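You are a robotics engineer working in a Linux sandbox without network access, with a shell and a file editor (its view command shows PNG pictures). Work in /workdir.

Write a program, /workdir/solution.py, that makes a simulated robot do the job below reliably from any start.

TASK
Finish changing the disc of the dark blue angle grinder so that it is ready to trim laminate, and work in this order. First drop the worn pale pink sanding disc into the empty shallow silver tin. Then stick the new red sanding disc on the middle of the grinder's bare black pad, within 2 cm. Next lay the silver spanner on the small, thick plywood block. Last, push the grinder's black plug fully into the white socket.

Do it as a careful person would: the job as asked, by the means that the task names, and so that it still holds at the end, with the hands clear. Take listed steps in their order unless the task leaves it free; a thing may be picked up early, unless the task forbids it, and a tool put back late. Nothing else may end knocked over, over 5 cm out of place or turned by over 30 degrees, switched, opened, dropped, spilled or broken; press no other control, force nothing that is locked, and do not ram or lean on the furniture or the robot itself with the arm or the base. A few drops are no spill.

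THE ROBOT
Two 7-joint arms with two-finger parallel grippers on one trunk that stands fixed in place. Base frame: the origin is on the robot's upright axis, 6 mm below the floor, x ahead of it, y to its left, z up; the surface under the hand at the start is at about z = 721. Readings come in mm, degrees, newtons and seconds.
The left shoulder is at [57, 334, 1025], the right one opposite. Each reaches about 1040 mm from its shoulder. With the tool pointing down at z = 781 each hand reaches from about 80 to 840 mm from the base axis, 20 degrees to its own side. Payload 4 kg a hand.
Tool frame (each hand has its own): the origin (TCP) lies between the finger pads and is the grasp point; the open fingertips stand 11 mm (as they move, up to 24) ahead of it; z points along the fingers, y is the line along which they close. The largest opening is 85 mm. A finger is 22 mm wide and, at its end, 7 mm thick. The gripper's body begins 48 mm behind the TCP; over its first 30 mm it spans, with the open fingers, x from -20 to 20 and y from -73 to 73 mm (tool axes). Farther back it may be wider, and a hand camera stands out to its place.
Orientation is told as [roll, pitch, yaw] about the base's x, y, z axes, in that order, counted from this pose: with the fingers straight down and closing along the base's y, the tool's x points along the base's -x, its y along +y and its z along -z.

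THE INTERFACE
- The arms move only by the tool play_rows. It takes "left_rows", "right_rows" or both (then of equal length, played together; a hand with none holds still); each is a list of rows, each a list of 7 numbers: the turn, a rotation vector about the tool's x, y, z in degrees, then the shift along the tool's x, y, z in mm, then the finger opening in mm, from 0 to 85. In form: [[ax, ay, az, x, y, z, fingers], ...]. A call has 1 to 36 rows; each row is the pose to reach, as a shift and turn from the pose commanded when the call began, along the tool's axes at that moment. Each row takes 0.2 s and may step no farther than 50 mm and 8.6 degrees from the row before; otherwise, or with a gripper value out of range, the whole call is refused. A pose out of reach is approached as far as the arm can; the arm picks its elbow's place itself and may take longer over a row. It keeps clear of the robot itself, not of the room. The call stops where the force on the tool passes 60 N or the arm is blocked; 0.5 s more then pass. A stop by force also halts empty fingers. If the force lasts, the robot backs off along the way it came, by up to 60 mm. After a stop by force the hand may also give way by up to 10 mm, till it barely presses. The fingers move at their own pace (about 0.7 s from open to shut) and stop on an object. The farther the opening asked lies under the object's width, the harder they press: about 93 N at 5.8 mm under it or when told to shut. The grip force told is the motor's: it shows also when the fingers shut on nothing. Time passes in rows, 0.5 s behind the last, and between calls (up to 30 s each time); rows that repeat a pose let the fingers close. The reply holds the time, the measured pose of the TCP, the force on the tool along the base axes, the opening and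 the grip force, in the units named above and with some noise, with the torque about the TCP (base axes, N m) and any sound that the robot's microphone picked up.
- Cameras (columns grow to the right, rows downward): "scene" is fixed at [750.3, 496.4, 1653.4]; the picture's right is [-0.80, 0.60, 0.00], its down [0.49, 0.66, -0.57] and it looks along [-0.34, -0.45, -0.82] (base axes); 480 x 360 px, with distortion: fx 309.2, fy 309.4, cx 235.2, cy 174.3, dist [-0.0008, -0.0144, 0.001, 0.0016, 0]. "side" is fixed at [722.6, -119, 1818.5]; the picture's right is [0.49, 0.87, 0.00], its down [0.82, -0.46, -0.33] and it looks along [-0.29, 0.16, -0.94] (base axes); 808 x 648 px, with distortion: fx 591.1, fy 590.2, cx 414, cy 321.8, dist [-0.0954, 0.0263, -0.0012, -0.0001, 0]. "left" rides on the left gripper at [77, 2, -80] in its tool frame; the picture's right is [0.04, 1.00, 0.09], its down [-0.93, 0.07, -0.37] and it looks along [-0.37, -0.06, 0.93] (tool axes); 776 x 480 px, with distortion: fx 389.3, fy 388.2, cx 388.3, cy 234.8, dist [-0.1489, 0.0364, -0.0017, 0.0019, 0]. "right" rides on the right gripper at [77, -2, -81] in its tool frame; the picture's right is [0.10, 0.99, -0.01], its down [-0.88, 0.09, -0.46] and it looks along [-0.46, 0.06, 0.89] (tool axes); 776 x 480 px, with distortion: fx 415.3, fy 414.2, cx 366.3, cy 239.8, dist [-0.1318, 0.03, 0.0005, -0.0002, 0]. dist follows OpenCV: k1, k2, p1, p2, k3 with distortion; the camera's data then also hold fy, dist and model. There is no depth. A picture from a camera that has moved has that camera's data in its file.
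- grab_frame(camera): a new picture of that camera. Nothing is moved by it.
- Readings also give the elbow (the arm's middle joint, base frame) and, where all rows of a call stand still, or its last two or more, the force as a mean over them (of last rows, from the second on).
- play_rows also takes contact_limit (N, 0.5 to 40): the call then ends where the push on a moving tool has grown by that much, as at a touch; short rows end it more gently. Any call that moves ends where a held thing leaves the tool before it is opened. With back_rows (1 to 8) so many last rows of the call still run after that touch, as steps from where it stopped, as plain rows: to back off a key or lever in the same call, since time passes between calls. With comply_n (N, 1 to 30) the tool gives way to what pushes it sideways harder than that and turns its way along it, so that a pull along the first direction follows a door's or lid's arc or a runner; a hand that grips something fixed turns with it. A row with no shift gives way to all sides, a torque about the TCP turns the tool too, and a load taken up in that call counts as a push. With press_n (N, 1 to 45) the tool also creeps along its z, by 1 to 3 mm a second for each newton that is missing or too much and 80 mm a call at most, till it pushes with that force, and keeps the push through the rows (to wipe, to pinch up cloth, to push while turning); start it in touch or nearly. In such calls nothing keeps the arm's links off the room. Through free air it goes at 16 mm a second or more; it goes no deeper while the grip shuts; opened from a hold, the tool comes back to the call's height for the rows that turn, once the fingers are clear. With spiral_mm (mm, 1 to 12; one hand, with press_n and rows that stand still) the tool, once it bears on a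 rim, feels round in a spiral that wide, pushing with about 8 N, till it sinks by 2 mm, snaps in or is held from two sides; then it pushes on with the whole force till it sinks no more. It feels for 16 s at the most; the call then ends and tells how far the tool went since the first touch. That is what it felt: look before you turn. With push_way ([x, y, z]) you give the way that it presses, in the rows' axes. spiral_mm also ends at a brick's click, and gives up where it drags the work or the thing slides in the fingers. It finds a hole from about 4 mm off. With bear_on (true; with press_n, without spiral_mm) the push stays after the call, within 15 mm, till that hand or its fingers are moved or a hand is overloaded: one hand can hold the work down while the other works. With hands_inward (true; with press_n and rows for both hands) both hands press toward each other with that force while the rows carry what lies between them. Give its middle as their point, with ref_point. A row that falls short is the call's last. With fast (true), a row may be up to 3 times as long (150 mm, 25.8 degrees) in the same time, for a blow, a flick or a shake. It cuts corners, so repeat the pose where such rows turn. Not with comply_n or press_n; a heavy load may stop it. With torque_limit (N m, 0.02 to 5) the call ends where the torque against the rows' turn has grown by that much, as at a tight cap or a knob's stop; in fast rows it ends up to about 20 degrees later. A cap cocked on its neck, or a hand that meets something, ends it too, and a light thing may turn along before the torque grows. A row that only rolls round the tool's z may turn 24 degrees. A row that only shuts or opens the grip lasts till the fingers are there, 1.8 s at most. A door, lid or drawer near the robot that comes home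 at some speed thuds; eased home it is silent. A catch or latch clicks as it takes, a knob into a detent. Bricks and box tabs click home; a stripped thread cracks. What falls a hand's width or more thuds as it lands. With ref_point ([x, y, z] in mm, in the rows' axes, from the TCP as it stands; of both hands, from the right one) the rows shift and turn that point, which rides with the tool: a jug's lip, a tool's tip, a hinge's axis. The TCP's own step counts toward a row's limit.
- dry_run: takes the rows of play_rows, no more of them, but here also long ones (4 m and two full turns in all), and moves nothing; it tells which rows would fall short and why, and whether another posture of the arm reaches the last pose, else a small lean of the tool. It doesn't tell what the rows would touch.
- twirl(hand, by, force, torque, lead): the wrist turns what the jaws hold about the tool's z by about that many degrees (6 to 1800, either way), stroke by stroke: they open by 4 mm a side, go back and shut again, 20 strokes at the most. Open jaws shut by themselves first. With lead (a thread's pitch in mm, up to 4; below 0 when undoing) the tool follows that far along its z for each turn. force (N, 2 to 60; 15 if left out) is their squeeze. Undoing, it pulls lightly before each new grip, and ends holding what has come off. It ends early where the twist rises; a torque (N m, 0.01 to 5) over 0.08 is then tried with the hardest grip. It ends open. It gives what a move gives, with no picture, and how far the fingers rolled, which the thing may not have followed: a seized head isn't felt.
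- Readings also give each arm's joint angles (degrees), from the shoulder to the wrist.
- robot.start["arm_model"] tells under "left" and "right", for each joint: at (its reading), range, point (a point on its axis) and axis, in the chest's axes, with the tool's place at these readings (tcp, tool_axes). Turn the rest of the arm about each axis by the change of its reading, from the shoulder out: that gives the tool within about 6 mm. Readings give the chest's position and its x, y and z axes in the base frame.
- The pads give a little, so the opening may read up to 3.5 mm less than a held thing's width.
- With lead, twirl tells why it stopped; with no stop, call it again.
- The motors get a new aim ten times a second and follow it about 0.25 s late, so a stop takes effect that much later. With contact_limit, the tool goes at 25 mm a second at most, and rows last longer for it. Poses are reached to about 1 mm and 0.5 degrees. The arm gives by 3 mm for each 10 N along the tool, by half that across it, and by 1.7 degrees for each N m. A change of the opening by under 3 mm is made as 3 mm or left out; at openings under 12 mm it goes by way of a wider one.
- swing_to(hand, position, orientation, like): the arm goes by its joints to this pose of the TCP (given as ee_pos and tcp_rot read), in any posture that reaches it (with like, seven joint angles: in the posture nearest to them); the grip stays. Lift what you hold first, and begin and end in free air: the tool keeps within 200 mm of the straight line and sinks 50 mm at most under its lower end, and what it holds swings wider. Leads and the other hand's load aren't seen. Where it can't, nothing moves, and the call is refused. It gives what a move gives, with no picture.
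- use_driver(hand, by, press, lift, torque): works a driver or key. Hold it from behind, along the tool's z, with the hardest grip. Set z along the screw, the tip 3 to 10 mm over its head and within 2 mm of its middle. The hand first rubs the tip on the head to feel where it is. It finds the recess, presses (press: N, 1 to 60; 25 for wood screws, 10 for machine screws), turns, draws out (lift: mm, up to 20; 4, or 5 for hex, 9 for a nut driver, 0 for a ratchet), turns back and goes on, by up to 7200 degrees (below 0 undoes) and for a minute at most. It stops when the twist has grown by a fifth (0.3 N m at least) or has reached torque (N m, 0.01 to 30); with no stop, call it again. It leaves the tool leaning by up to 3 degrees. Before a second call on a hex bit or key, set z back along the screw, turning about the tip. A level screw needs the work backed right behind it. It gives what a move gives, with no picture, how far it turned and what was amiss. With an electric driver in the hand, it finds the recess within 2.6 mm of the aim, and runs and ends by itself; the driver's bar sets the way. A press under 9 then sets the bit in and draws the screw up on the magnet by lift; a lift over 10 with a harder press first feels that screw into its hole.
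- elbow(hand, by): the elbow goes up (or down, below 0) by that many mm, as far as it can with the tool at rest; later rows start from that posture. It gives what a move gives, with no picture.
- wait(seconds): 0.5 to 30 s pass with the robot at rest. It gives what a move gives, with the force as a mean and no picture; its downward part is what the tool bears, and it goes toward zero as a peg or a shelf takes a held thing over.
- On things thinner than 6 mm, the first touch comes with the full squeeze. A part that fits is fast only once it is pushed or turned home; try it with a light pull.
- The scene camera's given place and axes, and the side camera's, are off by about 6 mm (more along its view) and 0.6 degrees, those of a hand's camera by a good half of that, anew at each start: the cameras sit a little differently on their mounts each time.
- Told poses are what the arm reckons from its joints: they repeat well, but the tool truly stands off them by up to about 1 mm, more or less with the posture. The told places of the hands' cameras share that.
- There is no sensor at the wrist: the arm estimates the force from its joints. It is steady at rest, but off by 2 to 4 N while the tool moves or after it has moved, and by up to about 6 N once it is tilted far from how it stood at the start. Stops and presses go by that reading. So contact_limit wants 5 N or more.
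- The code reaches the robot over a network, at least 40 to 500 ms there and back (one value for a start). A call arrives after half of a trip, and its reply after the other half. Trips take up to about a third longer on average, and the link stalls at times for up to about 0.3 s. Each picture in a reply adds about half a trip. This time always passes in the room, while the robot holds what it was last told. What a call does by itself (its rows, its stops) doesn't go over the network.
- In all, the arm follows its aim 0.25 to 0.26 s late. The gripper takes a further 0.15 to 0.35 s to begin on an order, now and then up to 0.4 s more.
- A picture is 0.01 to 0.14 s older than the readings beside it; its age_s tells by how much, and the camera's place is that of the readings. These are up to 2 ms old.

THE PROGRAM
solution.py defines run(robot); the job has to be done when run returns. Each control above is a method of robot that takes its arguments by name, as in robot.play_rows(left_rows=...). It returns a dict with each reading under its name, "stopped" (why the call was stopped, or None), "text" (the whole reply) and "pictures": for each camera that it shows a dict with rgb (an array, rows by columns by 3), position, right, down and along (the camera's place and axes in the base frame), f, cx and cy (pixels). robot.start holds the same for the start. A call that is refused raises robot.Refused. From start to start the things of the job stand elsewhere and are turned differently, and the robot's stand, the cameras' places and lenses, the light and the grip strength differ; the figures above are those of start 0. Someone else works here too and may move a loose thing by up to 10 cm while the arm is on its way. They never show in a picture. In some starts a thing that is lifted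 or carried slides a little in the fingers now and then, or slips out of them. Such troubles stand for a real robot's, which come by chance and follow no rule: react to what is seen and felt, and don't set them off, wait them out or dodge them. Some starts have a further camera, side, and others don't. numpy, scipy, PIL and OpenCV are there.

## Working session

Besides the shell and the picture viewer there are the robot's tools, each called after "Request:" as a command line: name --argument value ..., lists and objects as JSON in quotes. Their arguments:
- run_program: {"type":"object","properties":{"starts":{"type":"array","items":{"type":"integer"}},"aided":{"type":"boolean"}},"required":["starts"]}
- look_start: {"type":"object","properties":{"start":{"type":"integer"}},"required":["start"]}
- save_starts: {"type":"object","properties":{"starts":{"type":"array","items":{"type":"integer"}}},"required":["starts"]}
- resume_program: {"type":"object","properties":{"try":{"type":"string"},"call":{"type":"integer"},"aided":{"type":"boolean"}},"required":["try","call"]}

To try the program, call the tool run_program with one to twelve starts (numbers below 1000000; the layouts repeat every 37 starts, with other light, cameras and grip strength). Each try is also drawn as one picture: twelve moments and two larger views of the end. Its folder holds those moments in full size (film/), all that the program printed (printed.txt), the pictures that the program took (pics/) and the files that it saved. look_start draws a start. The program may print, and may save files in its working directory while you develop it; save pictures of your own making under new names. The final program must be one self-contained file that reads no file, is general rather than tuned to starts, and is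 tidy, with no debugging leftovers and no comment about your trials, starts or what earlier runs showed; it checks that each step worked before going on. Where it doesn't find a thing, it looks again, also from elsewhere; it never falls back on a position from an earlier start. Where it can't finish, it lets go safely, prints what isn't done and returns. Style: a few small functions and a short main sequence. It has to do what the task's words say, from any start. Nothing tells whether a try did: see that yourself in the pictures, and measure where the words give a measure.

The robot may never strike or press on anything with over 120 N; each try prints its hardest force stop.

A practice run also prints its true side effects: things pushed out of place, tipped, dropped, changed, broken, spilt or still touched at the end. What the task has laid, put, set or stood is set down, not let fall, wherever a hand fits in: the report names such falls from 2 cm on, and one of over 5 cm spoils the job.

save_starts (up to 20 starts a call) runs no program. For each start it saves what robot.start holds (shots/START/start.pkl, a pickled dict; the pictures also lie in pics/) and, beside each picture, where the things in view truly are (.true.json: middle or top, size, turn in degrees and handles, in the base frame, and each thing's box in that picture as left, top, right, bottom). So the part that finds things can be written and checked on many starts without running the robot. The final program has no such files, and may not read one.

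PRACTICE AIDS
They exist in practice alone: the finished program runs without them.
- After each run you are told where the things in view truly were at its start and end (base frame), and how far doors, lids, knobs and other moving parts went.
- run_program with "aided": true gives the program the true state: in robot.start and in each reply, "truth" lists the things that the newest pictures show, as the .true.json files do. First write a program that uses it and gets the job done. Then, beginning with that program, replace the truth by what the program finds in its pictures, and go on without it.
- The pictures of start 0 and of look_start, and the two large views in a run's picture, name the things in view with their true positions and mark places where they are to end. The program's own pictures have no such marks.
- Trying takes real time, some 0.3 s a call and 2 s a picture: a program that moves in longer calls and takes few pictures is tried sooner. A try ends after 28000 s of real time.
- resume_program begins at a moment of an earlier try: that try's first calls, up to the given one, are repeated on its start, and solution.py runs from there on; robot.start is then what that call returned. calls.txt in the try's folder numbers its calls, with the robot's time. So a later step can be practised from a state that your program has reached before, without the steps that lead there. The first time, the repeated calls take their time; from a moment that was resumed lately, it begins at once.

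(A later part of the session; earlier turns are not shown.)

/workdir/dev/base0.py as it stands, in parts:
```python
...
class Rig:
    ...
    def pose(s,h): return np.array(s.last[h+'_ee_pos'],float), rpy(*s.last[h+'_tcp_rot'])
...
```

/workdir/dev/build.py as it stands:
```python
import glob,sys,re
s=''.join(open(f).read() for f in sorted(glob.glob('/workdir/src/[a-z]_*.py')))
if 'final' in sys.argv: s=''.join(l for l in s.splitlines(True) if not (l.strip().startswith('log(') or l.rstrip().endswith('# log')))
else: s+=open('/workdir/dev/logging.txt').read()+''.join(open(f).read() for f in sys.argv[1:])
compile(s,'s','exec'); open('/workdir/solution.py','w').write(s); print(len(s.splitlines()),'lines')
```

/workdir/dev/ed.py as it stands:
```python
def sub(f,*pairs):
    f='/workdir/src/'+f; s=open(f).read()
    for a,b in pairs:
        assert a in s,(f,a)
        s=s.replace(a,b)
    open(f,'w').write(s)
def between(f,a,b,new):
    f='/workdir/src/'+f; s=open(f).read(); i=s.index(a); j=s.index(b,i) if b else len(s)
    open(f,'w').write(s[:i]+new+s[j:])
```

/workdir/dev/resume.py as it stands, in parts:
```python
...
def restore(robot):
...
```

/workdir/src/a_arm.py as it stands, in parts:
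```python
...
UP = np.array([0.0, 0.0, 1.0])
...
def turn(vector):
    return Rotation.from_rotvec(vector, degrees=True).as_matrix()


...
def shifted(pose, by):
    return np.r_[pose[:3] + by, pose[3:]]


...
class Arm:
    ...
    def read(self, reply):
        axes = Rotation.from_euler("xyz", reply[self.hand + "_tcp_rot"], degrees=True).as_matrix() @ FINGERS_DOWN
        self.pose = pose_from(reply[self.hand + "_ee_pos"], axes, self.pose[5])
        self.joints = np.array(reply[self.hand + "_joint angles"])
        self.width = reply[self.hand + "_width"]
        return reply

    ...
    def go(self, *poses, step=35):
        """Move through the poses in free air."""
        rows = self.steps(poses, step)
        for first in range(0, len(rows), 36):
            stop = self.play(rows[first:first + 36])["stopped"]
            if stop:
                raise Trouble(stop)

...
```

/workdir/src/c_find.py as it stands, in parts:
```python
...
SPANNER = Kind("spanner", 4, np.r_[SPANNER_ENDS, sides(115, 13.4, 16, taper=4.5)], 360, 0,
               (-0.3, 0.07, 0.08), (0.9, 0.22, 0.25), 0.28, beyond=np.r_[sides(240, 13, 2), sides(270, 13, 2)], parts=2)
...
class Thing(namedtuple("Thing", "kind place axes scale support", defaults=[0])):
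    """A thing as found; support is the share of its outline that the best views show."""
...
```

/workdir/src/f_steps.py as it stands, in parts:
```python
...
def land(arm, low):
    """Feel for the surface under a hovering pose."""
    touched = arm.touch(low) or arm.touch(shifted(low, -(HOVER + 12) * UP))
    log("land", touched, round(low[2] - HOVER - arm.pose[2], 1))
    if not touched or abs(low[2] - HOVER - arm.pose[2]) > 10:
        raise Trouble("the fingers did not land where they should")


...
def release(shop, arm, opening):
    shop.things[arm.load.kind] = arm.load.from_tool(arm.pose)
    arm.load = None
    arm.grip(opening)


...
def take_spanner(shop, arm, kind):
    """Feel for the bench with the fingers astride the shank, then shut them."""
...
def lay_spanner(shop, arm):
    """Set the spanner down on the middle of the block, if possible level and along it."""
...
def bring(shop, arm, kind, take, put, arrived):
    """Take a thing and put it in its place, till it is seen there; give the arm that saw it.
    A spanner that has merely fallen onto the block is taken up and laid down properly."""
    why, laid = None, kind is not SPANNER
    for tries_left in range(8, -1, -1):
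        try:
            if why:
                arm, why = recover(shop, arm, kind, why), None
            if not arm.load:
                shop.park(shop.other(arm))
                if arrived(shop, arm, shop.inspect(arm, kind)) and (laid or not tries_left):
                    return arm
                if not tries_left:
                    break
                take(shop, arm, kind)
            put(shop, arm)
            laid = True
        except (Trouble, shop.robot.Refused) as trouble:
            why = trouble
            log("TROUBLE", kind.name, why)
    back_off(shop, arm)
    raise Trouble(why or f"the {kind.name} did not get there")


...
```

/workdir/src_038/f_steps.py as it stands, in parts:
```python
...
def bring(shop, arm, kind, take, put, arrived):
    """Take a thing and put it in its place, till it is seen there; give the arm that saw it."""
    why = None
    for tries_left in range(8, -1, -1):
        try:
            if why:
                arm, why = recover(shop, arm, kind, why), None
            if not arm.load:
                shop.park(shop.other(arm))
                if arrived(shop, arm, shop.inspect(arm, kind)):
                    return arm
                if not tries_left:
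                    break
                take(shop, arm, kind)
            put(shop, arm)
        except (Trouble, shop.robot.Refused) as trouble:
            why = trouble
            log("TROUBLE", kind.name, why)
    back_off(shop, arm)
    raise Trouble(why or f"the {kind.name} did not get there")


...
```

Request:
resume_program --try "038_start101" --call 141

```text
start 101: the program crashed; ended at 370 s after 9 calls; force stops 0; side effects: spanner is still touched; spanner was dropped, not set down; picture: runs/046_start101/film.png
truly, at the start (base frame, mm): used sanding disc middle [507.0, -33.0, 817.0], turned 85.0 degrees; shallow tin middle [714.0, -61.0, 730.0], turned 22.0 degrees; new coarse disc middle [514.0, 150.0, 771.0], turned 85.0 degrees; grinder pad face top [711.0, 412.0, 800.0], turned 85.0 degrees; spanner middle [608.0, 57.0, 709.0], turned 0.0 degrees; plywood block middle [469.0, 310.0, 714.0], turned -9.0 degrees; grinder plug middle [385.0, -66.0, 726.0], turned 54.0 degrees; socket middle [348.0, -307.0, 735.0], turned 85.0 degrees; glue spreader middle [619.0, 262.0, 965.0], turned 108.0 degrees; cut-off glue bottle middle [619.0, 262.0, 835.0], turned 83.0 degrees; wood stain tin middle [527.0, -30.0, 761.0], turned 85.0 degrees; small wax polish tin middle [514.0, 150.0, 738.0], turned 85.0 degrees; claw hammer middle [509.0, -322.0, 719.0], turned 92.0 degrees; grinder cord middle [439.0, 333.0, 714.0]; laminate chip middle [600.0, -229.0, 706.0], turned -176.0 degrees; grinder switch middle [616.0, 388.0, 734.0], slid to 0.0 (shut 0.0, open 10.0)
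truly, at the end (base frame, mm): 
truly, parts that move: grinder switch slides from 0 (shut) to 10 (open) mm: 0 at the start, 0 to 0 on the way, 0 at the end; grinder pad turns from 0 (shut) to 360 (open) degrees: 0.7 at the start, 0.7 to 0.7 on the way, 0.7 at the end
12.1 [499. 276. 836.   0. -24.   1.]
Traceback (most recent call last):
  File "solution.py", line 1301, in run
    lay_spanner(shop,arm)
    ~~~~~~~~~~~^^^^^^^^^^
  File "solution.py", line 1053, in lay_spanner
    above, low = shop.approach(arm, BLOCK, lambda block: hovering(holds(block)))
                 ~~~~~~~~~~~~~^^^^^^^^^^^^^^^^^^^^^^^^^^^^^^^^^^^^^^^^^^^^^^^^^^
  File "solution.py", line 812, in approach
    poses = self.travel(arm, plan(thing), [] if arm.load else [kind], budget)
  File "solution.py", line 741, in travel
    transit, poses = arm.choose(options, self.obstacles(arm, *but), self.bench, budget)
                     ~~~~~~~~~~^^^^^^^^^^^^^^^^^^^^^^^^^^^^^^^^^^^^^^^^^^^^^^^^^^^^^^^^
  File "solution.py", line 258, in choose
    raise NoWay(f"the {self.hand} arm has no free way there")
<run_path>.NoWay: the left arm has no free way there
```

```bash
cd /workdir/dev; python3 - <<'EOF'
s=open('/tmp/body2.txt').read()
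s=s.replace("    lay_spanner(shop,arm)\n","""    q=np.array([461.,315,836,-15,-19,-39]); arm.go(p,q); land(arm,shifted(q,-72*UP)); arm.go(shifted(arm.pose,1.5*UP)); release(shop,arm,35); arm.go(q)
""")
open('/tmp/body2.txt','w').write(s)
EOF
python3 resume.py 38_101 42 /tmp/body2.txt
```

```text
1302 lines
```

Request:
resume_program --try "038_start101" --call 141

```text
start 101: the program crashed; ended at 366 s after 8 calls; force stops 0; side effects: spanner was dropped, not set down; picture: runs/047_start101/film.png
truly, at the start (base frame, mm): used sanding disc middle [507.0, -33.0, 817.0], turned 85.0 degrees; shallow tin middle [714.0, -61.0, 730.0], turned 22.0 degrees; new coarse disc middle [514.0, 150.0, 771.0], turned 85.0 degrees; grinder pad face top [711.0, 412.0, 800.0], turned 85.0 degrees; spanner middle [608.0, 57.0, 709.0], turned 0.0 degrees; plywood block middle [469.0, 310.0, 714.0], turned -9.0 degrees; grinder plug middle [385.0, -66.0, 726.0], turned 54.0 degrees; socket middle [348.0, -307.0, 735.0], turned 85.0 degrees; glue spreader middle [619.0, 262.0, 965.0], turned 108.0 degrees; cut-off glue bottle middle [619.0, 262.0, 835.0], turned 83.0 degrees; wood stain tin middle [527.0, -30.0, 761.0], turned 85.0 degrees; small wax polish tin middle [514.0, 150.0, 738.0], turned 85.0 degrees; claw hammer middle [509.0, -322.0, 719.0], turned 92.0 degrees; grinder cord middle [439.0, 333.0, 714.0]; laminate chip middle [600.0, -229.0, 706.0], turned -176.0 degrees; grinder switch middle [616.0, 388.0, 734.0], slid to 0.0 (shut 0.0, open 10.0)
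truly, at the end (base frame, mm): 
truly, parts that move: grinder switch slides from 0 (shut) to 10 (open) mm: 0 at the start, 0 to 0 on the way, 0 at the end; grinder pad turns from 0 (shut) to 360 (open) degrees: 0.7 at the start, 0.7 to 0.7 on the way, 0.7 at the end
Traceback (most recent call last):
  File "solution.py", line 1297, in run
    take_spanner(shop,arm,SPANNER)
    ~~~~~~~~~~~~^^^^^^^^^^^^^^^^^^
  File "solution.py", line 1041, in take_spanner
    arm.go(above, step=15)
    ~~~~~~^^^^^^^^^^^^^^^^
  File "solution.py", line 147, in go
    raise Trouble(stop)
<run_path>.Trouble: stopped in row 5 (left hand): the held thing left the tool; the commanded pose is now the measured one
```

Request:
resume_program --try "038_start101" --call 141

```text
start 101: the program ran to its end; ended at 388 s after 15 calls; force stops 0; side effects: spanner was dropped, not set down; picture: runs/048_start101/film.png
truly, at the start (base frame, mm): used sanding disc middle [507.0, -33.0, 817.0], turned 85.0 degrees; shallow tin middle [714.0, -61.0, 730.0], turned 22.0 degrees; new coarse disc middle [514.0, 150.0, 771.0], turned 85.0 degrees; grinder pad face top [711.0, 412.0, 800.0], turned 85.0 degrees; spanner middle [608.0, 57.0, 709.0], turned 0.0 degrees; plywood block middle [469.0, 310.0, 714.0], turned -9.0 degrees; grinder plug middle [385.0, -66.0, 726.0], turned 54.0 degrees; socket middle [348.0, -307.0, 735.0], turned 85.0 degrees; glue spreader middle [619.0, 262.0, 965.0], turned 108.0 degrees; cut-off glue bottle middle [619.0, 262.0, 835.0], turned 83.0 degrees; wood stain tin middle [527.0, -30.0, 761.0], turned 85.0 degrees; small wax polish tin middle [514.0, 150.0, 738.0], turned 85.0 degrees; claw hammer middle [509.0, -322.0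, 719.0], turned 92.0 degrees; grinder cord middle [439.0, 333.0, 714.0]; laminate chip middle [600.0, -229.0, 706.0], turned -176.0 degrees; grinder switch middle [616.0, 388.0, 734.0], slid to 0.0 (shut 0.0, open 10.0)
truly, at the end (base frame, mm): used sanding disc middle [717.0, -60.0, 710.0], turned 45.0 degrees; shallow tin middle [714.0, -61.0, 730.0], turned 22.0 degrees; new coarse disc middle [718.0, 412.0, 801.0], turned 126.0 degrees; grinder pad face top [707.0, 413.0, 800.0], turned 86.0 degrees; spanner middle [467.0, 311.0, 725.0], turned -36.0 degrees; plywood block middle [469.0, 314.0, 714.0], turned -9.0 degrees; grinder plug middle [385.0, -66.0, 726.0], turned 54.0 degrees; socket middle [348.0, -307.0, 735.0], turned 85.0 degrees; grinder cord middle [437.0, 333.0, 714.0]; cut-off glue bottle middle [621.0, 262.0, 835.0], turned 82.0 degrees; grinder switch middle [613.0, 389.0, 734.0], slid to 0.0 (shut 0.0, open 10.0); small wax polish tin middle [514.0, 150.0, 738.0], turned 85.0 degrees; angle grinder middle [593.0, 422.0, 740.0], turned -4.0 degrees; glue spreader middle [620.0, 261.0, 965.0], turned 108.0 degrees; grinder pad middle [707.0, 413.0, 794.0], turned to 0.7 degrees (shut 0.0, open 360.0); flat file middle [651.0, 493.0, 708.0], turned 178.0 degrees
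truly, parts that move: grinder switch slides from 0 (shut) to 10 (open) mm: 0 at the start, 0 to 0 on the way, 0 at the end; grinder pad turns from 0 (shut) to 360 (open) degrees: 0.7 at the start, 0.7 to 0.7 on the way, 0.7 at the end
12.1 [499. 274. 836.   1. -24.   1.]
[461. 314. 836. -15. -19. -39.]
```

```bash
cd /workdir; printf 'def run(robot):\n    robot.wait(seconds=1)\n' > solution.py; head -3 runs/037_start75/calls.txt; tail -2 runs/037_start75/calls.txt;  tail -2 runs/036_start77/calls.txt; cat runs/037_start75/printed.txt; tail -2 runs/019_start0/calls.txt; cat runs/019_start0/printed.txt
```

```text
1 1.0 s play_rows
2 4.4 s swing_to
3 6.3 s play_rows
188 522.5 s grab_frame
189 527.7 s play_rows
220 533.4 s play_rows
221 536.1 s swing_to
spanner the left arm has no free way there
done
289 611.6 s play_rows
290 611.7 s grab_frame
spanner stopped in row 7 (left hand): the held thing left the tool; the commanded pose is now the measured one
spanner the fingers missed the spanner
spanner the fingers missed the spanner
spanner the spanner is not to be seen
Not done: 85.2 is not a number from 0 to 85
```

Request:
resume_program --try "037_start75" --call 189

```text
start 75: the program ran to its end; ended at 530 s after 1 calls; force stops 0; side effects: none; picture: runs/049_start75/film.png
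truly, at the start (base frame, mm): used sanding disc middle [540.0, -113.0, 821.0], turned 89.0 degrees; shallow tin middle [757.0, -128.0, 734.0], turned 75.0 degrees; new coarse disc middle [536.0, 71.0, 777.0], turned 89.0 degrees; grinder pad face top [716.0, 343.0, 804.0], turned 89.0 degrees; spanner middle [680.0, 30.0, 714.0], turned 13.0 degrees; plywood block middle [442.0, 202.0, 719.0], turned 84.0 degrees; grinder plug middle [438.0, -158.0, 730.0], turned 142.0 degrees; socket middle [399.0, -395.0, 739.0], turned 89.0 degrees; wood stain tin middle [560.0, -108.0, 765.0], turned 89.0 degrees; claw hammer middle [562.0, -400.0, 725.0], turned 96.0 degrees; glue spreader middle [706.0, 200.0, 977.0], turned 149.0 degrees; laminate chip middle [651.0, -297.0, 711.0], turned 141.0 degrees; small wax polish tin middle [536.0, 71.0, 743.0], turned 89.0 degrees; cut-off glue bottle middle [706.0, 200.0, 843.0], turned 124.0 degrees; amber screw tub middle [769.0, -270.0, 747.0], turned 76.0 degrees; grinder cord middle [418.0, 286.0, 712.0]
truly, at the end (base frame, mm): used sanding disc middle [759.0, -130.0, 714.0], turned 102.0 degrees; shallow tin middle [757.0, -128.0, 734.0], turned 75.0 degrees; new coarse disc middle [712.0, 346.0, 805.0], turned 36.0 degrees; grinder pad face top [716.0, 343.0, 804.0], turned 87.0 degrees; spanner middle [444.0, 204.0, 731.0], turned 83.0 degrees; plywood block middle [442.0, 202.0, 719.0], turned 84.0 degrees; grinder plug middle [438.0, -158.0, 730.0], turned 142.0 degrees; socket middle [399.0, -395.0, 739.0], turned 89.0 degrees; glue spreader middle [706.0, 200.0, 977.0], turned 149.0 degrees
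truly, parts that move: grinder pad turns from 0 (shut) to 360 (open) degrees: 0 at the start, -2 to 0.5 on the way, -2 at the end; grinder switch slides from 0 (shut) to 10 (open) mm: 0 at the start, 0 to 0 on the way, 0 at the end
```

```bash
cd /workdir/dev; cat > /tmp/body2.txt <<'EOF'
def run(robot):
    shop=restore(robot); arm=shop.left
    arm.load=None; arm.go(shifted(arm.pose,70*UP))
    shop.things[SPANNER]=Thing(SPANNER,np.array([509.,275.,725.]),turn(UP*181.),.92)
    take_spanner(shop,arm,SPANNER)
    print(arm.width, arm.pose.round())
    q=shifted(arm.pose,[-38,20,0])
    arm.go(q); land(arm,shifted(q,-72*UP)); arm.go(shifted(arm.pose,1.5*UP)); release(shop,arm,35); arm.go(q)
    print(arm.pose.round())
EOF
python3 resume.py 38_101 42 /tmp/body2.txt
```

```text
1301 lines
```

Request:
resume_program --try "038_start101" --call 141

```text
start 101: the program ran to its end; ended at 382 s after 14 calls; force stops 0; side effects: spanner was dropped, not set down; picture: runs/050_start101/film.png
truly, at the start (base frame, mm): used sanding disc middle [507.0, -33.0, 817.0], turned 85.0 degrees; shallow tin middle [714.0, -61.0, 730.0], turned 22.0 degrees; new coarse disc middle [514.0, 150.0, 771.0], turned 85.0 degrees; grinder pad face top [711.0, 412.0, 800.0], turned 85.0 degrees; spanner middle [608.0, 57.0, 709.0], turned 0.0 degrees; plywood block middle [469.0, 310.0, 714.0], turned -9.0 degrees; grinder plug middle [385.0, -66.0, 726.0], turned 54.0 degrees; socket middle [348.0, -307.0, 735.0], turned 85.0 degrees; glue spreader middle [619.0, 262.0, 965.0], turned 108.0 degrees; cut-off glue bottle middle [619.0, 262.0, 835.0], turned 83.0 degrees; wood stain tin middle [527.0, -30.0, 761.0], turned 85.0 degrees; small wax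 polish tin middle [514.0, 150.0, 738.0], turned 85.0 degrees; claw hammer middle [509.0, -322.0, 719.0], turned 92.0 degrees; grinder cord middle [439.0, 333.0, 714.0]; laminate chip middle [600.0, -229.0, 706.0], turned -176.0 degrees; grinder switch middle [616.0, 388.0, 734.0], slid to 0.0 (shut 0.0, open 10.0)
truly, at the end (base frame, mm): used sanding disc middle [717.0, -60.0, 710.0], turned 45.0 degrees; shallow tin middle [714.0, -61.0, 730.0], turned 22.0 degrees; new coarse disc middle [718.0, 412.0, 801.0], turned 126.0 degrees; grinder pad face top [707.0, 413.0, 800.0], turned 86.0 degrees; spanner middle [469.0, 294.0, 725.0], turned -1.0 degrees; plywood block middle [471.0, 305.0, 714.0], turned -12.0 degrees; grinder plug middle [385.0, -66.0, 726.0], turned 54.0 degrees; socket middle [348.0, -307.0, 735.0], turned 85.0 degrees; grinder cord middle [437.0, 333.0, 714.0]; cut-off glue bottle middle [621.0, 262.0, 835.0], turned 82.0 degrees; small wax polish tin middle [514.0, 150.0, 738.0], turned 85.0 degrees; grinder switch middle [613.0, 389.0, 734.0], slid to 0.0 (shut 0.0, open 10.0); glue spreader middle [620.0, 261.0, 965.0], turned 108.0 degrees; angle grinder middle [593.0, 422.0, 740.0], turned -4.0 degrees; grinder pad middle [707.0, 413.0, 794.0], turned to 0.7 degrees (shut 0.0, open 360.0); flat file middle [651.0, 493.0, 708.0], turned 178.0 degrees
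truly, parts that move: grinder switch slides from 0 (shut) to 10 (open) mm: 0 at the start, 0 to 0 on the way, 0 at the end; grinder pad turns from 0 (shut) to 360 (open) degrees: 0.7 at the start, 0.7 to 0.7 on the way, 0.7 at the end
12.1 [499. 273. 837.   0. -24.   1.]
[462. 293. 837.   0. -24.   1.]
```

```bash
cd /workdir/dev && cat > /tmp/e5.py <<'EOF'
from ed import *
sub('f_steps.py',
('''give the arm that saw it.
    A spanner that has merely fallen onto the block is taken up and laid down properly."""
    why, laid = None, kind is not SPANNER
''','''give the arm that saw it."""
    why = None
'''),
(''' and (laid or not tries_left):''',':'),
('''            laid = True
''',''))
EOF
PYTHONPATH=. python3 /tmp/e5.py; cd ..; python3 dev/build.py; cd dev; timeout 550 python3 fake.py 3 11 2>&1 | cut -c1-300; cd ..; python3 dev/build.py
```

```text
1276 lines
3 rows 1526 calls 132 34s look max 145 | take_di 103 g3 (6) p18|bring !spanner|reach_o 134 g10 (5) p11|push ![-45.   5.] w-0|bring !spanner|push ![-80.   8.] w-42|take_sp 112 g3 (6) p24|lay_spa 71 g4 (6) p22
11 rows 1155 calls 103 25s look max 95 | take_di 103 g3 (6) p26|lay_dis 176 g-1 (13) p6
1276 lines
```

Request:
run_program --starts '[111,112,113,114,115,116,117,118,119,120,121,122]'

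```text
start 111: the program ran to its end; ended at 460 s after 181 calls; force stops 0; side effects: none; picture: runs/051_start111/film.png
truly, at the start (base frame, mm): used sanding disc middle [503.0, -62.0, 835.0], turned 97.0 degrees; shallow tin middle [728.0, -24.0, 746.0], turned -179.0 degrees; new coarse disc middle [473.0, 122.0, 788.0], turned 97.0 degrees; grinder pad face top [616.0, 422.0, 817.0], turned 97.0 degrees; spanner middle [671.0, 134.0, 725.0], turned -13.0 degrees; plywood block middle [378.0, 264.0, 729.0], turned -35.0 degrees; grinder plug middle [485.0, -458.0, 741.0], turned 147.0 degrees; socket middle [400.0, -367.0, 751.0], turned 97.0 degrees; glue spreader middle [553.0, 275.0, 986.0], turned 149.0 degrees; cut-off glue bottle middle [553.0, 275.0, 853.0], turned 124.0 degrees; small wax polish tin middle [473.0, 122.0, 754.0], turned 97.0 degrees; grinder cord middle [358.0, 254.0, 731.0]; grinder switch middle [527.0, 379.0, 750.0], slid to 0.0 (shut 0.0, open 10.0); wood stain tin middle [522.0, -55.0, 778.0], turned 97.0 degrees; grinder pad middle [616.0, 422.0, 811.0], turned to 0.0 degrees (shut 0.0, open 360.0); claw hammer middle [565.0, -349.0, 735.0], turned 104.0 degrees
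truly, at the end (base frame, mm): used sanding disc middle [732.0, -24.0, 726.0], turned 79.0 degrees; shallow tin middle [728.0, -24.0, 746.0], turned -179.0 degrees; new coarse disc middle [610.0, 426.0, 818.0], turned 50.0 degrees; grinder pad face top [616.0, 422.0, 817.0], turned 99.0 degrees; spanner middle [378.0, 266.0, 741.0], turned -35.0 degrees; plywood block middle [378.0, 264.0, 729.0], turned -35.0 degrees; grinder plug middle [400.0, -367.0, 765.0], turned 96.0 degrees; socket middle [400.0, -367.0, 751.0], turned 97.0 degrees; glue spreader middle [553.0, 275.0, 986.0], turned 149.0 degrees; cut-off glue bottle middle [553.0, 275.0, 853.0], turned 124.0 degrees; grinder pad middle [616.0, 422.0, 811.0], turned to 2.1 degrees (shut 0.0, open 360.0); angle grinder middle [501.0, 409.0, 756.0], turned 7.0 degrees; grinder switch middle [527.0, 379.0, 750.0], slid to 0.0 (shut 0.0, open 10.0); flat file middle [549.0, 495.0, 723.0], turned -171.0 degrees
truly, parts that move: grinder switch slides from 0 (shut) to 10 (open) mm: 0 at the start, 0 to 0 on the way, 0 at the end; grinder pad turns from 0 (shut) to 360 (open) degrees: 0 at the start, 0 to 2.1 on the way, 2.1 at the end

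start 112: the program ran to its end; ended at 482 s after 185 calls; force stops 0; side effects: none; picture: runs/051_start112/film.png
truly, at the start (base frame, mm): used sanding disc middle [540.0, -113.0, 821.0], turned 89.0 degrees; shallow tin middle [757.0, -128.0, 734.0], turned 75.0 degrees; new coarse disc middle [536.0, 71.0, 777.0], turned 89.0 degrees; grinder pad face top [716.0, 343.0, 804.0], turned 89.0 degrees; spanner middle [680.0, 30.0, 714.0], turned 13.0 degrees; plywood block middle [442.0, 202.0, 719.0], turned 84.0 degrees; grinder plug middle [438.0, -158.0, 730.0], turned 143.0 degrees; socket middle [399.0, -395.0, 739.0], turned 89.0 degrees; glue spreader middle [706.0, 200.0, 977.0], turned 149.0 degrees; wood stain tin middle [560.0, -108.0, 765.0], turned 89.0 degrees; claw hammer middle [562.0, -400.0, 725.0], turned 96.0 degrees; cut-off glue bottle middle [706.0, 200.0, 843.0], turned 124.0 degrees; grinder cord middle [418.0, 286.0, 712.0]; grinder switch middle [623.0, 314.0, 738.0], slid to 0.0 (shut 0.0, open 10.0); angle grinder middle [602.0, 346.0, 744.0], turned -1.0 degrees; small wax polish tin middle [536.0, 71.0, 743.0], turned 89.0 degrees
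truly, at the end (base frame, mm): used sanding disc middle [761.0, -131.0, 714.0], turned 103.0 degrees; shallow tin middle [757.0, -128.0, 734.0], turned 75.0 degrees; new coarse disc middle [712.0, 345.0, 805.0], turned 31.0 degrees; grinder pad face top [716.0, 343.0, 804.0], turned 80.0 degrees; spanner middle [440.0, 200.0, 731.0], turned 85.0 degrees; plywood block middle [442.0, 202.0, 719.0], turned 84.0 degrees; grinder plug middle [399.0, -395.0, 753.0], turned 89.0 degrees; socket middle [399.0, -395.0, 739.0], turned 89.0 degrees; glue spreader middle [706.0, 200.0, 977.0], turned 149.0 degrees
truly, parts that move: grinder switch slides from 0 (shut) to 10 (open) mm: 0 at the start, 0 to 0 on the way, 0 at the end; grinder pad turns from 0 (shut) to 360 (open) degrees: 0 at the start, -12.1 to 0.1 on the way, -8.4 at the end

start 113: the program ran to its end; ended at 539 s after 211 calls; force stops 0; side effects: none; picture: runs/051_start113/film.png
truly, at the start (base frame, mm): used sanding disc middle [535.0, -134.0, 818.0], turned 95.0 degrees; shallow tin middle [741.0, -133.0, 731.0], turned 175.0 degrees; new coarse disc middle [512.0, 46.0, 776.0], turned 95.0 degrees; grinder pad face top [660.0, 334.0, 801.0], turned 95.0 degrees; spanner middle [718.0, 35.0, 711.0], turned -149.0 degrees; plywood block middle [437.0, 188.0, 715.0], turned -44.0 degrees; grinder plug middle [487.0, -214.0, 727.0], turned -22.0 degrees; socket middle [425.0, -427.0, 736.0], turned 95.0 degrees; glue spreader middle [652.0, 144.0, 963.0], turned 103.0 degrees; cut-off glue bottle middle [652.0, 144.0, 835.0], turned 78.0 degrees; small wax polish tin middle [512.0, 46.0, 741.0], turned 95.0 degrees; wood stain tin middle [554.0, -128.0, 762.0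], turned 95.0 degrees; grinder cord middle [382.0, 214.0, 716.0]; grinder switch middle [572.0, 295.0, 735.0], slid to 0.0 (shut 0.0, open 10.0); angle grinder middle [548.0, 325.0, 741.0], turned 5.0 degrees; grinder pad middle [660.0, 334.0, 795.0], turned to 0.0 degrees (shut 0.0, open 360.0)
truly, at the end (base frame, mm): used sanding disc middle [744.0, -134.0, 712.0], turned 48.0 degrees; shallow tin middle [741.0, -133.0, 731.0], turned 175.0 degrees; new coarse disc middle [663.0, 334.0, 801.0], turned 37.0 degrees; grinder pad face top [660.0, 334.0, 801.0], turned 95.0 degrees; spanner middle [436.0, 187.0, 726.0], turned 136.0 degrees; plywood block middle [437.0, 188.0, 715.0], turned -44.0 degrees; grinder plug middle [425.0, -427.0, 750.0], turned -85.0 degrees; socket middle [425.0, -427.0, 736.0], turned 95.0 degrees; glue spreader middle [652.0, 144.0, 963.0], turned 103.0 degrees; grinder pad middle [660.0, 334.0, 795.0], turned to 0.8 degrees (shut 0.0, open 360.0)
truly, parts that move: grinder switch slides from 0 (shut) to 10 (open) mm: 0 at the start, 0 to 0 on the way, 0 at the end; grinder pad turns from 0 (shut) to 360 (open) degrees: 0 at the start, -0.2 to 0.8 on the way, 0.8 at the end
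spanner the left arm has no free way there

start 114: the program ran to its end; ended at 785 s after 280 calls; force stops 0; side effects: none; picture: runs/051_start114/film.png
truly, at the start (base frame, mm): used sanding disc middle [591.0, -128.0, 923.0], turned 93.0 degrees; shallow tin middle [796.0, -109.0, 825.0], turned -94.0 degrees; new coarse disc middle [570.0, 77.0, 878.0], turned 93.0 degrees; grinder pad face top [747.0, 400.0, 904.0], turned 93.0 degrees; spanner middle [819.0, 72.0, 802.0], turned -96.0 degrees; plywood block middle [508.0, 190.0, 807.0], turned -176.0 degrees; grinder plug middle [503.0, -249.0, 821.0], turned 51.0 degrees; socket middle [459.0, -459.0, 832.0], turned 93.0 degrees; glue spreader middle [695.0, 175.0, 1098.0], turned 164.0 degrees; wood stain tin middle [614.0, -121.0, 860.0], turned 93.0 degrees; small wax polish tin middle [570.0, 77.0, 838.0], turned 93.0 degrees; claw hammer middle [643.0, -449.0, 814.0], turned 100.0 degrees; grinder cord middle [455.0, 258.0, 806.0]; cut-off glue bottle middle [695.0, 175.0, 948.0], turned 139.0 degrees
truly, at the end (base frame, mm): used sanding disc middle [794.0, -106.0, 803.0], turned 99.0 degrees; shallow tin middle [796.0, -109.0, 825.0], turned -94.0 degrees; new coarse disc middle [745.0, 398.0, 905.0], turned 61.0 degrees; grinder pad face top [747.0, 400.0, 904.0], turned 92.0 degrees; spanner middle [807.0, 84.0, 802.0], turned -130.0 degrees; plywood block middle [508.0, 190.0, 807.0], turned -176.0 degrees; grinder plug middle [503.0, -249.0, 821.0], turned 51.0 degrees; socket middle [459.0, -459.0, 832.0], turned 93.0 degrees; angle grinder middle [620.0, 393.0, 836.0], turned 3.0 degrees; grinder cord middle [455.0, 258.0, 806.0]; grinder switch middle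 [646.0, 358.0, 830.0], slid to 0.0 (shut 0.0, open 12.0); claw hammer middle [643.0, -449.0, 814.0], turned 100.0 degrees; glue spreader middle [695.0, 175.0, 1098.0], turned 164.0 degrees; grinder pad middle [747.0, 400.0, 898.0], turned to -1.2 degrees (shut 0.0, open 360.0); flat file middle [683.0, 519.0, 800.0], turned -174.0 degrees
truly, parts that move: grinder switch slides from 0 (shut) to 12 (open) mm: 0 at the start, 0 to 0 on the way, 0 at the end; grinder pad turns from 0 (shut) to 360 (open) degrees: 0 at the start, -1.2 to 0 on the way, -1.2 at the end
spanner the left arm has no free way there
spanner the left arm has no free way there
spanner the left arm has no free way there
spanner the left arm has no free way there
spanner the left arm has no free way there
spanner the left arm has no free way there
spanner the left arm has no free way there
spanner the left arm has no free way there
spanner the left arm has no free way there
Not done: spanner onto the block, plug into the socket (the left arm has no free way there).

start 115: the program ran to its end; ended at 478 s after 190 calls; force stops 0; side effects: none; picture: runs/051_start115/film.png
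truly, at the start (base frame, mm): used sanding disc middle [522.0, -124.0, 813.0], turned 87.0 degrees; shallow tin middle [724.0, -160.0, 726.0], turned -99.0 degrees; new coarse disc middle [525.0, 59.0, 773.0], turned 87.0 degrees; grinder pad face top [715.0, 324.0, 796.0], turned 87.0 degrees; spanner middle [680.0, 11.0, 705.0], turned 47.0 degrees; plywood block middle [484.0, 191.0, 710.0], turned 165.0 degrees; grinder plug middle [434.0, -456.0, 722.0], turned -169.0 degrees; socket middle [370.0, -401.0, 731.0], turned 87.0 degrees; glue spreader middle [713.0, 212.0, 950.0], turned 146.0 degrees; cut-off glue bottle middle [713.0, 212.0, 825.0], turned 121.0 degrees; small wax polish tin middle [525.0, 59.0, 737.0], turned 87.0 degrees; claw hammer middle [533.0, -412.0, 717.0], turned 93.0 degrees; grinder switch middle [621.0, 298.0, 730.0], slid to 0.0 (shut 0.0, open 10.0); laminate chip middle [620.0, -324.0, 703.0], turned 169.0 degrees; angle grinder middle [602.0, 331.0, 736.0], turned -3.0 degrees; grinder pad middle [715.0, 324.0, 791.0], turned to 0.0 degrees (shut 0.0, open 360.0)
truly, at the end (base frame, mm): used sanding disc middle [727.0, -161.0, 707.0], turned 98.0 degrees; shallow tin middle [724.0, -160.0, 726.0], turned -99.0 degrees; new coarse disc middle [714.0, 325.0, 797.0], turned 151.0 degrees; grinder pad face top [715.0, 324.0, 796.0], turned 90.0 degrees; spanner middle [483.0, 193.0, 721.0], turned -15.0 degrees; plywood block middle [484.0, 191.0, 710.0], turned 165.0 degrees; grinder plug middle [370.0, -401.0, 745.0], turned -94.0 degrees; socket middle [370.0, -401.0, 731.0], turned 87.0 degrees; glue spreader middle [713.0, 212.0, 950.0], turned 146.0 degrees
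truly, parts that move: grinder switch slides from 0 (shut) to 10 (open) mm: 0 at the start, 0 to 0 on the way, 0 at the end; grinder pad turns from 0 (shut) to 360 (open) degrees: 0 at the start, 0 to 3.7 on the way, 3.7 at the end

start 116: the program ran to its end; ended at 538 s after 206 calls; force stops 0; side effects: none; picture: runs/051_start116/film.png
truly, at the start (base frame, mm): used sanding disc middle [535.0, -63.0, 897.0], turned 94.0 degrees; shallow tin middle [781.0, 39.0, 801.0], turned 4.0 degrees; new coarse disc middle [510.0, 138.0, 850.0], turned 94.0 degrees; grinder pad face top [678.0, 458.0, 878.0], turned 94.0 degrees; spanner middle [790.0, 162.0, 778.0], turned 171.0 degrees; plywood block middle [410.0, 291.0, 783.0], turned -77.0 degrees; grinder plug middle [462.0, -82.0, 796.0], turned 75.0 degrees; socket middle [411.0, -390.0, 808.0], turned 94.0 degrees; glue spreader middle [688.0, 292.0, 1052.0], turned 131.0 degrees; cut-off glue bottle middle [688.0, 292.0, 912.0], turned 106.0 degrees; small wax polish tin middle [510.0, 138.0, 812.0], turned 94.0 degrees; wood stain tin middle [557.0, -56.0, 835.0], turned 94.0 degrees; grinder cord middle [393.0, 342.0, 788.0]; grinder switch middle [580.0, 416.0, 805.0], slid to 0.0 (shut 0.0, open 11.0); angle grinder middle [553.0, 449.0, 812.0], turned 4.0 degrees; grinder pad middle [678.0, 458.0, 872.0], turned to 0.0 degrees (shut 0.0, open 360.0)
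truly, at the end (base frame, mm): used sanding disc middle [776.0, 35.0, 779.0], turned 73.0 degrees; shallow tin middle [771.0, 35.0, 801.0], turned 9.0 degrees; new coarse disc middle [676.0, 459.0, 879.0], turned 57.0 degrees; grinder pad face top [678.0, 458.0, 878.0], turned 96.0 degrees; spanner middle [410.0, 290.0, 795.0], turned 104.0 degrees; plywood block middle [410.0, 291.0, 783.0], turned -77.0 degrees; grinder plug middle [411.0, -390.0, 822.0], turned -86.0 degrees; socket middle [411.0, -390.0, 808.0], turned 94.0 degrees; glue spreader middle [688.0, 292.0, 1052.0], turned 131.0 degrees; angle grinder middle [553.0, 449.0, 812.0], turned 4.0 degrees; grinder pad middle [678.0, 458.0, 872.0], turned to 1.5 degrees (shut 0.0, open 360.0); grinder switch middle [579.0, 416.0, 805.0], slid to 0.0 (shut 0.0, open 11.0); cut-off glue bottle middle [688.0, 292.0, 912.0], turned 106.0 degrees; grinder cord middle [352.0, 303.0, 778.0]; flat file middle [617.0, 538.0, 776.0], turned -167.0 degrees; claw hammer middle [591.0, -377.0, 790.0], turned 101.0 degrees
truly, parts that move: grinder switch slides from 0 (shut) to 11 (open) mm: 0 at the start, 0 to 0 on the way, 0 at the end; grinder pad turns from 0 (shut) to 360 (open) degrees: 0 at the start, 0 to 1.5 on the way, 1.5 at the end; spindle lock button slides from 0 (shut) to 4 (open) mm: -0 at the start, -0 to -0 on the way, -0 at the end
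spanner the left arm has no free way there

start 117: the program ran to its end; ended at 559 s after 217 calls; force stops 0; side effects: none; picture: runs/051_start117/film.png
truly, at the start (base frame, mm): used sanding disc middle [540.0, -166.0, 839.0], turned 85.0 degrees; shallow tin middle [783.0, -145.0, 750.0], turned -10.0 degrees; new coarse disc middle [548.0, 21.0, 793.0], turned 85.0 degrees; grinder pad face top [750.0, 287.0, 822.0], turned 85.0 degrees; spanner middle [648.0, -81.0, 729.0], turned -104.0 degrees; plywood block middle [518.0, 165.0, 734.0], turned 39.0 degrees; grinder plug middle [422.0, -293.0, 746.0], turned -14.0 degrees; socket middle [376.0, -444.0, 756.0], turned 85.0 degrees; glue spreader middle [710.0, 124.0, 972.0], turned 163.0 degrees; small wax polish tin middle [548.0, 21.0, 759.0], turned 85.0 degrees; cut-off glue bottle middle [710.0, 124.0, 848.0], turned 138.0 degrees; grinder cord middle [440.0, 202.0, 733.0]; claw hammer middle [543.0, -461.0, 739.0], turned 92.0 degrees; wood stain tin middle [560.0, -163.0, 782.0], turned 85.0 degrees; laminate chip middle [635.0, -364.0, 726.0], turned -168.0 degrees; grinder switch middle [654.0, 263.0, 754.0], slid to 0.0 (shut 0.0, open 11.0)
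truly, at the end (base frame, mm): used sanding disc middle [787.0, -143.0, 730.0], turned 105.0 degrees; shallow tin middle [784.0, -145.0, 750.0], turned -10.0 degrees; new coarse disc middle [743.0, 289.0, 822.0], turned 84.0 degrees; grinder pad face top [750.0, 287.0, 822.0], turned 84.0 degrees; spanner middle [517.0, 166.0, 746.0], turned 25.0 degrees; plywood block middle [518.0, 165.0, 734.0], turned 39.0 degrees; grinder plug middle [376.0, -444.0, 769.0], turned -95.0 degrees; socket middle [376.0, -444.0, 756.0], turned 85.0 degrees; claw hammer middle [543.0, -461.0, 739.0], turned 92.0 degrees
truly, parts that move: grinder switch slides from 0 (shut) to 11 (open) mm: 0 at the start, 0 to 0 on the way, 0 at the end; grinder pad turns from 0 (shut) to 360 (open) degrees: 0 at the start, -0.8 to 0 on the way, -0.8 at the end
plug stopped in row 6 (right hand): the held thing left the tool; the commanded pose is now the measured one

start 118: the program ran to its end; ended at 550 s after 210 calls; force stops 0; side effects: none; picture: runs/051_start118/film.png
truly, at the start (base frame, mm): used sanding disc middle [538.0, -132.0, 814.0], turned 94.0 degrees; shallow tin middle [771.0, -134.0, 727.0], turned 3.0 degrees; new coarse disc middle [516.0, 48.0, 766.0], turned 94.0 degrees; grinder pad face top [668.0, 332.0, 797.0], turned 94.0 degrees; spanner middle [701.0, 16.0, 707.0], turned -135.0 degrees; plywood block middle [478.0, 222.0, 711.0], turned -168.0 degrees; grinder plug middle [475.0, -287.0, 724.0], turned -86.0 degrees; socket middle [424.0, -423.0, 732.0], turned 94.0 degrees; claw hammer middle [584.0, -413.0, 717.0], turned 101.0 degrees; wood stain tin middle [556.0, -126.0, 758.0], turned 94.0 degrees; amber screw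 tub middle [717.0, -248.0, 740.0], turned 64.0 degrees; glue spreader middle [701.0, 212.0, 941.0], turned 116.0 degrees; laminate chip middle [673.0, -308.0, 704.0], turned 176.0 degrees; small wax polish tin middle [516.0, 48.0, 735.0], turned 94.0 degrees; cut-off glue bottle middle [701.0, 212.0, 822.0], turned 91.0 degrees; grinder cord middle [392.0, 220.0, 710.0]
truly, at the end (base frame, mm): used sanding disc middle [775.0, -135.0, 708.0], turned 104.0 degrees; shallow tin middle [771.0, -134.0, 727.0], turned 3.0 degrees; new coarse disc middle [672.0, 333.0, 797.0], turned 143.0 degrees; grinder pad face top [660.0, 338.0, 797.0], turned 91.0 degrees; spanner middle [477.0, 221.0, 722.0], turned -168.0 degrees; plywood block middle [478.0, 222.0, 711.0], turned -168.0 degrees; grinder plug middle [424.0, -423.0, 746.0], turned -86.0 degrees; socket middle [424.0, -423.0, 732.0], turned 94.0 degrees; glue spreader middle [701.0, 212.0, 941.0], turned 116.0 degrees; grinder pad middle [660.0, 338.0, 791.0], turned to -4.9 degrees (shut 0.0, open 360.0)
truly, parts that move: grinder pad turns from 0 (shut) to 360 (open) degrees: 0 at the start, -5.2 to 0.2 on the way, -4.9 at the end; grinder switch slides from 0 (shut) to 10 (open) mm: 0 at the start, 0 to 0 on the way, 0 at the end

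start 119: the program ran to its end; ended at 626 s after 218 calls; force stops 0; side effects: none; picture: runs/051_start119/film.png
truly, at the start (base frame, mm): used sanding disc middle [575.0, -71.0, 888.0], turned 93.0 degrees; shallow tin middle [751.0, -70.0, 793.0], turned 92.0 degrees; new coarse disc middle [556.0, 129.0, 840.0], turned 93.0 degrees; grinder pad face top [731.0, 442.0, 870.0], turned 93.0 degrees; spanner middle [790.0, 136.0, 770.0], turned -149.0 degrees; plywood block middle [504.0, 266.0, 775.0], turned -136.0 degrees; grinder plug middle [459.0, -286.0, 788.0], turned 145.0 degrees; socket middle [443.0, -392.0, 799.0], turned 93.0 degrees; wood stain tin middle [597.0, -65.0, 827.0], turned 93.0 degrees; small wax polish tin middle [556.0, 129.0, 803.0], turned 93.0 degrees; glue spreader middle [731.0, 323.0, 1066.0], turned 169.0 degrees; grinder cord middle [438.0, 337.0, 775.0]; claw hammer middle [620.0, -384.0, 782.0], turned 100.0 degrees; cut-off glue bottle middle [731.0, 323.0, 916.0], turned 144.0 degrees; laminate chip middle [709.0, -266.0, 767.0], turned -164.0 degrees; grinder switch middle [632.0, 403.0, 797.0], slid to 0.0 (shut 0.0, open 11.0)
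truly, at the end (base frame, mm): used sanding disc middle [754.0, -71.0, 771.0], turned 55.0 degrees; shallow tin middle [751.0, -70.0, 793.0], turned 92.0 degrees; new coarse disc middle [729.0, 444.0, 870.0], turned 52.0 degrees; grinder pad face top [731.0, 442.0, 870.0], turned 93.0 degrees; spanner middle [502.0, 263.0, 787.0], turned -134.0 degrees; plywood block middle [504.0, 266.0, 775.0], turned -136.0 degrees; grinder plug middle [443.0, -392.0, 813.0], turned 93.0 degrees; socket middle [443.0, -392.0, 799.0], turned 93.0 degrees; glue spreader middle [731.0, 323.0, 1066.0], turned 169.0 degrees; grinder cord middle [433.0, 304.0, 781.0]; angle grinder middle [607.0, 436.0, 804.0], turned 3.0 degrees; grinder switch middle [632.0, 403.0, 797.0], slid to 0.0 (shut 0.0, open 11.0); grinder pad middle [731.0, 442.0, 863.0], turned to 0.4 degrees (shut 0.0, open 360.0); cut-off glue bottle middle [731.0, 323.0, 916.0], turned 144.0 degrees; flat file middle [670.0, 512.0, 768.0], turned -179.0 degrees
truly, parts that move: grinder switch slides from 0 (shut) to 11 (open) mm: 0 at the start, 0 to 0 on the way, 0 at the end; grinder pad turns from 0 (shut) to 360 (open) degrees: 0 at the start, 0 to 0.4 on the way, 0.4 at the end
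spanner the fingers missed the spanner

start 120: the program ran to its end; ended at 560 s after 212 calls; force stops 0; side effects: none; picture: runs/051_start120/film.png
truly, at the start (base frame, mm): used sanding disc middle [553.0, -124.0, 824.0], turned 95.0 degrees; shallow tin middle [747.0, -136.0, 736.0], turned 20.0 degrees; new coarse disc middle [529.0, 59.0, 780.0], turned 95.0 degrees; grinder pad face top [681.0, 352.0, 807.0], turned 95.0 degrees; spanner middle [660.0, 17.0, 715.0], turned 134.0 degrees; plywood block middle [533.0, 196.0, 720.0], turned 87.0 degrees; grinder plug middle [521.0, -201.0, 732.0], turned -141.0 degrees; socket middle [440.0, -423.0, 741.0], turned 95.0 degrees; glue spreader middle [654.0, 179.0, 952.0], turned 112.0 degrees; cut-off glue bottle middle [654.0, 179.0, 831.0], turned 87.0 degrees; wood stain tin middle [572.0, -118.0, 767.0], turned 95.0 degrees; small wax polish tin middle [529.0, 59.0, 745.0], turned 95.0 degrees; claw hammer middle [603.0, -411.0, 726.0], turned 102.0 degrees; grinder switch middle [591.0, 312.0, 740.0], slid to 0.0 (shut 0.0, open 10.0); grinder cord middle [394.0, 253.0, 716.0]; angle grinder middle [567.0, 342.0, 746.0], turned 5.0 degrees
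truly, at the end (base frame, mm): used sanding disc middle [750.0, -137.0, 716.0], turned 105.0 degrees; shallow tin middle [747.0, -136.0, 736.0], turned 20.0 degrees; new coarse disc middle [681.0, 352.0, 807.0], turned 37.0 degrees; grinder pad face top [681.0, 352.0, 807.0], turned 95.0 degrees; spanner middle [533.0, 191.0, 731.0], turned -92.0 degrees; plywood block middle [533.0, 196.0, 720.0], turned 87.0 degrees; grinder plug middle [440.0, -423.0, 755.0], turned -85.0 degrees; socket middle [440.0, -423.0, 741.0], turned 95.0 degrees; glue spreader middle [654.0, 179.0, 952.0], turned 112.0 degrees; grinder pad middle [681.0, 352.0, 801.0], turned to 0.1 degrees (shut 0.0, open 360.0)
truly, parts that move: grinder switch slides from 0 (shut) to 10 (open) mm: 0 at the start, 0 to 0 on the way, 0 at the end; grinder pad turns from 0 (shut) to 360 (open) degrees: 0 at the start, -0.2 to 0.1 on the way, 0.1 at the end
spanner stopped in row 6 (left hand): the held thing left the tool; the commanded pose is now the measured one

start 121: the program ran to its end; ended at 495 s after 196 calls; force stops 0; side effects: none; picture: runs/051_start121/film.png
truly, at the start (base frame, mm): used sanding disc middle [495.0, -109.0, 832.0], turned 91.0 degrees; shallow tin middle [729.0, -60.0, 743.0], turned -159.0 degrees; new coarse disc middle [484.0, 78.0, 786.0], turned 91.0 degrees; grinder pad face top [658.0, 362.0, 815.0], turned 91.0 degrees; spanner middle [636.0, 92.0, 722.0], turned -142.0 degrees; plywood block middle [374.0, 187.0, 727.0], turned -98.0 degrees; grinder plug middle [423.0, -295.0, 739.0], turned 87.0 degrees; socket middle [360.0, -402.0, 749.0], turned 91.0 degrees; glue spreader middle [595.0, 243.0, 992.0], turned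 130.0 degrees; cut-off glue bottle middle [595.0, 243.0, 855.0], turned 105.0 degrees; small wax polish tin middle [484.0, 78.0, 752.0], turned 91.0 degrees; grinder switch middle [565.0, 329.0, 747.0], slid to 0.0 (shut 0.0, open 11.0); grinder pad middle [658.0, 362.0, 809.0], turned to 0.0 degrees (shut 0.0, open 360.0); grinder cord middle [384.0, 253.0, 733.0]; angle grinder middle [542.0, 361.0, 754.0], turned 1.0 degrees; wood stain tin middle [515.0, -104.0, 775.0], turned 91.0 degrees
truly, at the end (base frame, mm): used sanding disc middle [731.0, -62.0, 723.0], turned 49.0 degrees; shallow tin middle [729.0, -60.0, 743.0], turned -159.0 degrees; new coarse disc middle [660.0, 362.0, 816.0], turned 141.0 degrees; grinder pad face top [658.0, 362.0, 815.0], turned 91.0 degrees; spanner middle [374.0, 188.0, 738.0], turned -98.0 degrees; plywood block middle [374.0, 187.0, 727.0], turned -98.0 degrees; grinder plug middle [361.0, -402.0, 762.0], turned 91.0 degrees; socket middle [360.0, -402.0, 749.0], turned 91.0 degrees; glue spreader middle [595.0, 243.0, 992.0], turned 130.0 degrees; cut-off glue bottle middle [595.0, 243.0, 855.0], turned 105.0 degrees; grinder pad middle [658.0, 362.0, 809.0], turned to 0.4 degrees (shut 0.0, open 360.0); angle grinder middle [542.0, 361.0, 754.0], turned 1.0 degrees; grinder switch middle [565.0, 329.0, 747.0], slid to 0.0 (shut 0.0, open 11.0); flat file middle [590.0, 438.0, 721.0], turned -176.0 degrees
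truly, parts that move: grinder switch slides from 0 (shut) to 11 (open) mm: 0 at the start, 0 to 0 on the way, 0 at the end; grinder pad turns from 0 (shut) to 360 (open) degrees: 0 at the start, 0 to 0.4 on the way, 0.4 at the end

start 122: the program ran to its end; ended at 470 s after 182 calls; force stops 0; side effects: none; picture: runs/051_start122/film.png
truly, at the start (base frame, mm): used sanding disc middle [509.0, -19.0, 824.0], turned 89.0 degrees; shallow tin middle [742.0, -42.0, 736.0], turned 168.0 degrees; new coarse disc middle [503.0, 165.0, 779.0], turned 89.0 degrees; grinder pad face top [681.0, 441.0, 807.0], turned 89.0 degrees; spanner middle [646.0, 126.0, 715.0], turned 81.0 degrees; plywood block middle [402.0, 206.0, 721.0], turned 90.0 degrees; grinder plug middle [462.0, -114.0, 727.0], turned 133.0 degrees; socket middle [369.0, -305.0, 741.0], turned 89.0 degrees; glue spreader middle [610.0, 340.0, 973.0], turned 152.0 degrees; cut-off glue bottle middle [610.0, 340.0, 842.0], turned 127.0 degrees; small wax polish tin middle [503.0, 165.0, 745.0], turned 89.0 degrees; wood stain tin middle [529.0, -14.0, 768.0], turned 89.0 degrees; claw hammer middle [533.0, -308.0, 725.0], turned 96.0 degrees; grinder switch middle [589.0, 411.0, 740.0], slid to 0.0 (shut 0.0, open 10.0); grinder pad middle [681.0, 441.0, 801.0], turned to 0.0 degrees (shut 0.0, open 360.0); angle grinder middle [567.0, 443.0, 746.0], turned -1.0 degrees
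truly, at the end (base frame, mm): used sanding disc middle [745.0, -43.0, 716.0], turned 50.0 degrees; shallow tin middle [743.0, -42.0, 736.0], turned 168.0 degrees; new coarse disc middle [674.0, 446.0, 807.0], turned 28.0 degrees; grinder pad face top [681.0, 441.0, 807.0], turned 88.0 degrees; spanner middle [401.0, 206.0, 733.0], turned 90.0 degrees; plywood block middle [402.0, 206.0, 721.0], turned 90.0 degrees; grinder plug middle [369.0, -305.0, 755.0], turned 89.0 degrees; socket middle [369.0, -305.0, 741.0], turned 89.0 degrees; glue spreader middle [610.0, 340.0, 973.0], turned 152.0 degrees; cut-off glue bottle middle [610.0, 340.0, 842.0], turned 127.0 degrees; grinder pad middle [681.0, 441.0, 801.0], turned to -1.6 degrees (shut 0.0, open 360.0); angle grinder middle [567.0, 443.0, 746.0], turned -1.0 degrees; grinder switch middle [589.0, 411.0, 740.0], slid to 0.0 (shut 0.0, open 10.0)
truly, parts that move: grinder switch slides from 0 (shut) to 10 (open) mm: 0 at the start, 0 to 0 on the way, 0 at the end; grinder pad turns from 0 (shut) to 360 (open) degrees: 0 at the start, -2.4 to 0.1 on the way, -1.6 at the end
```

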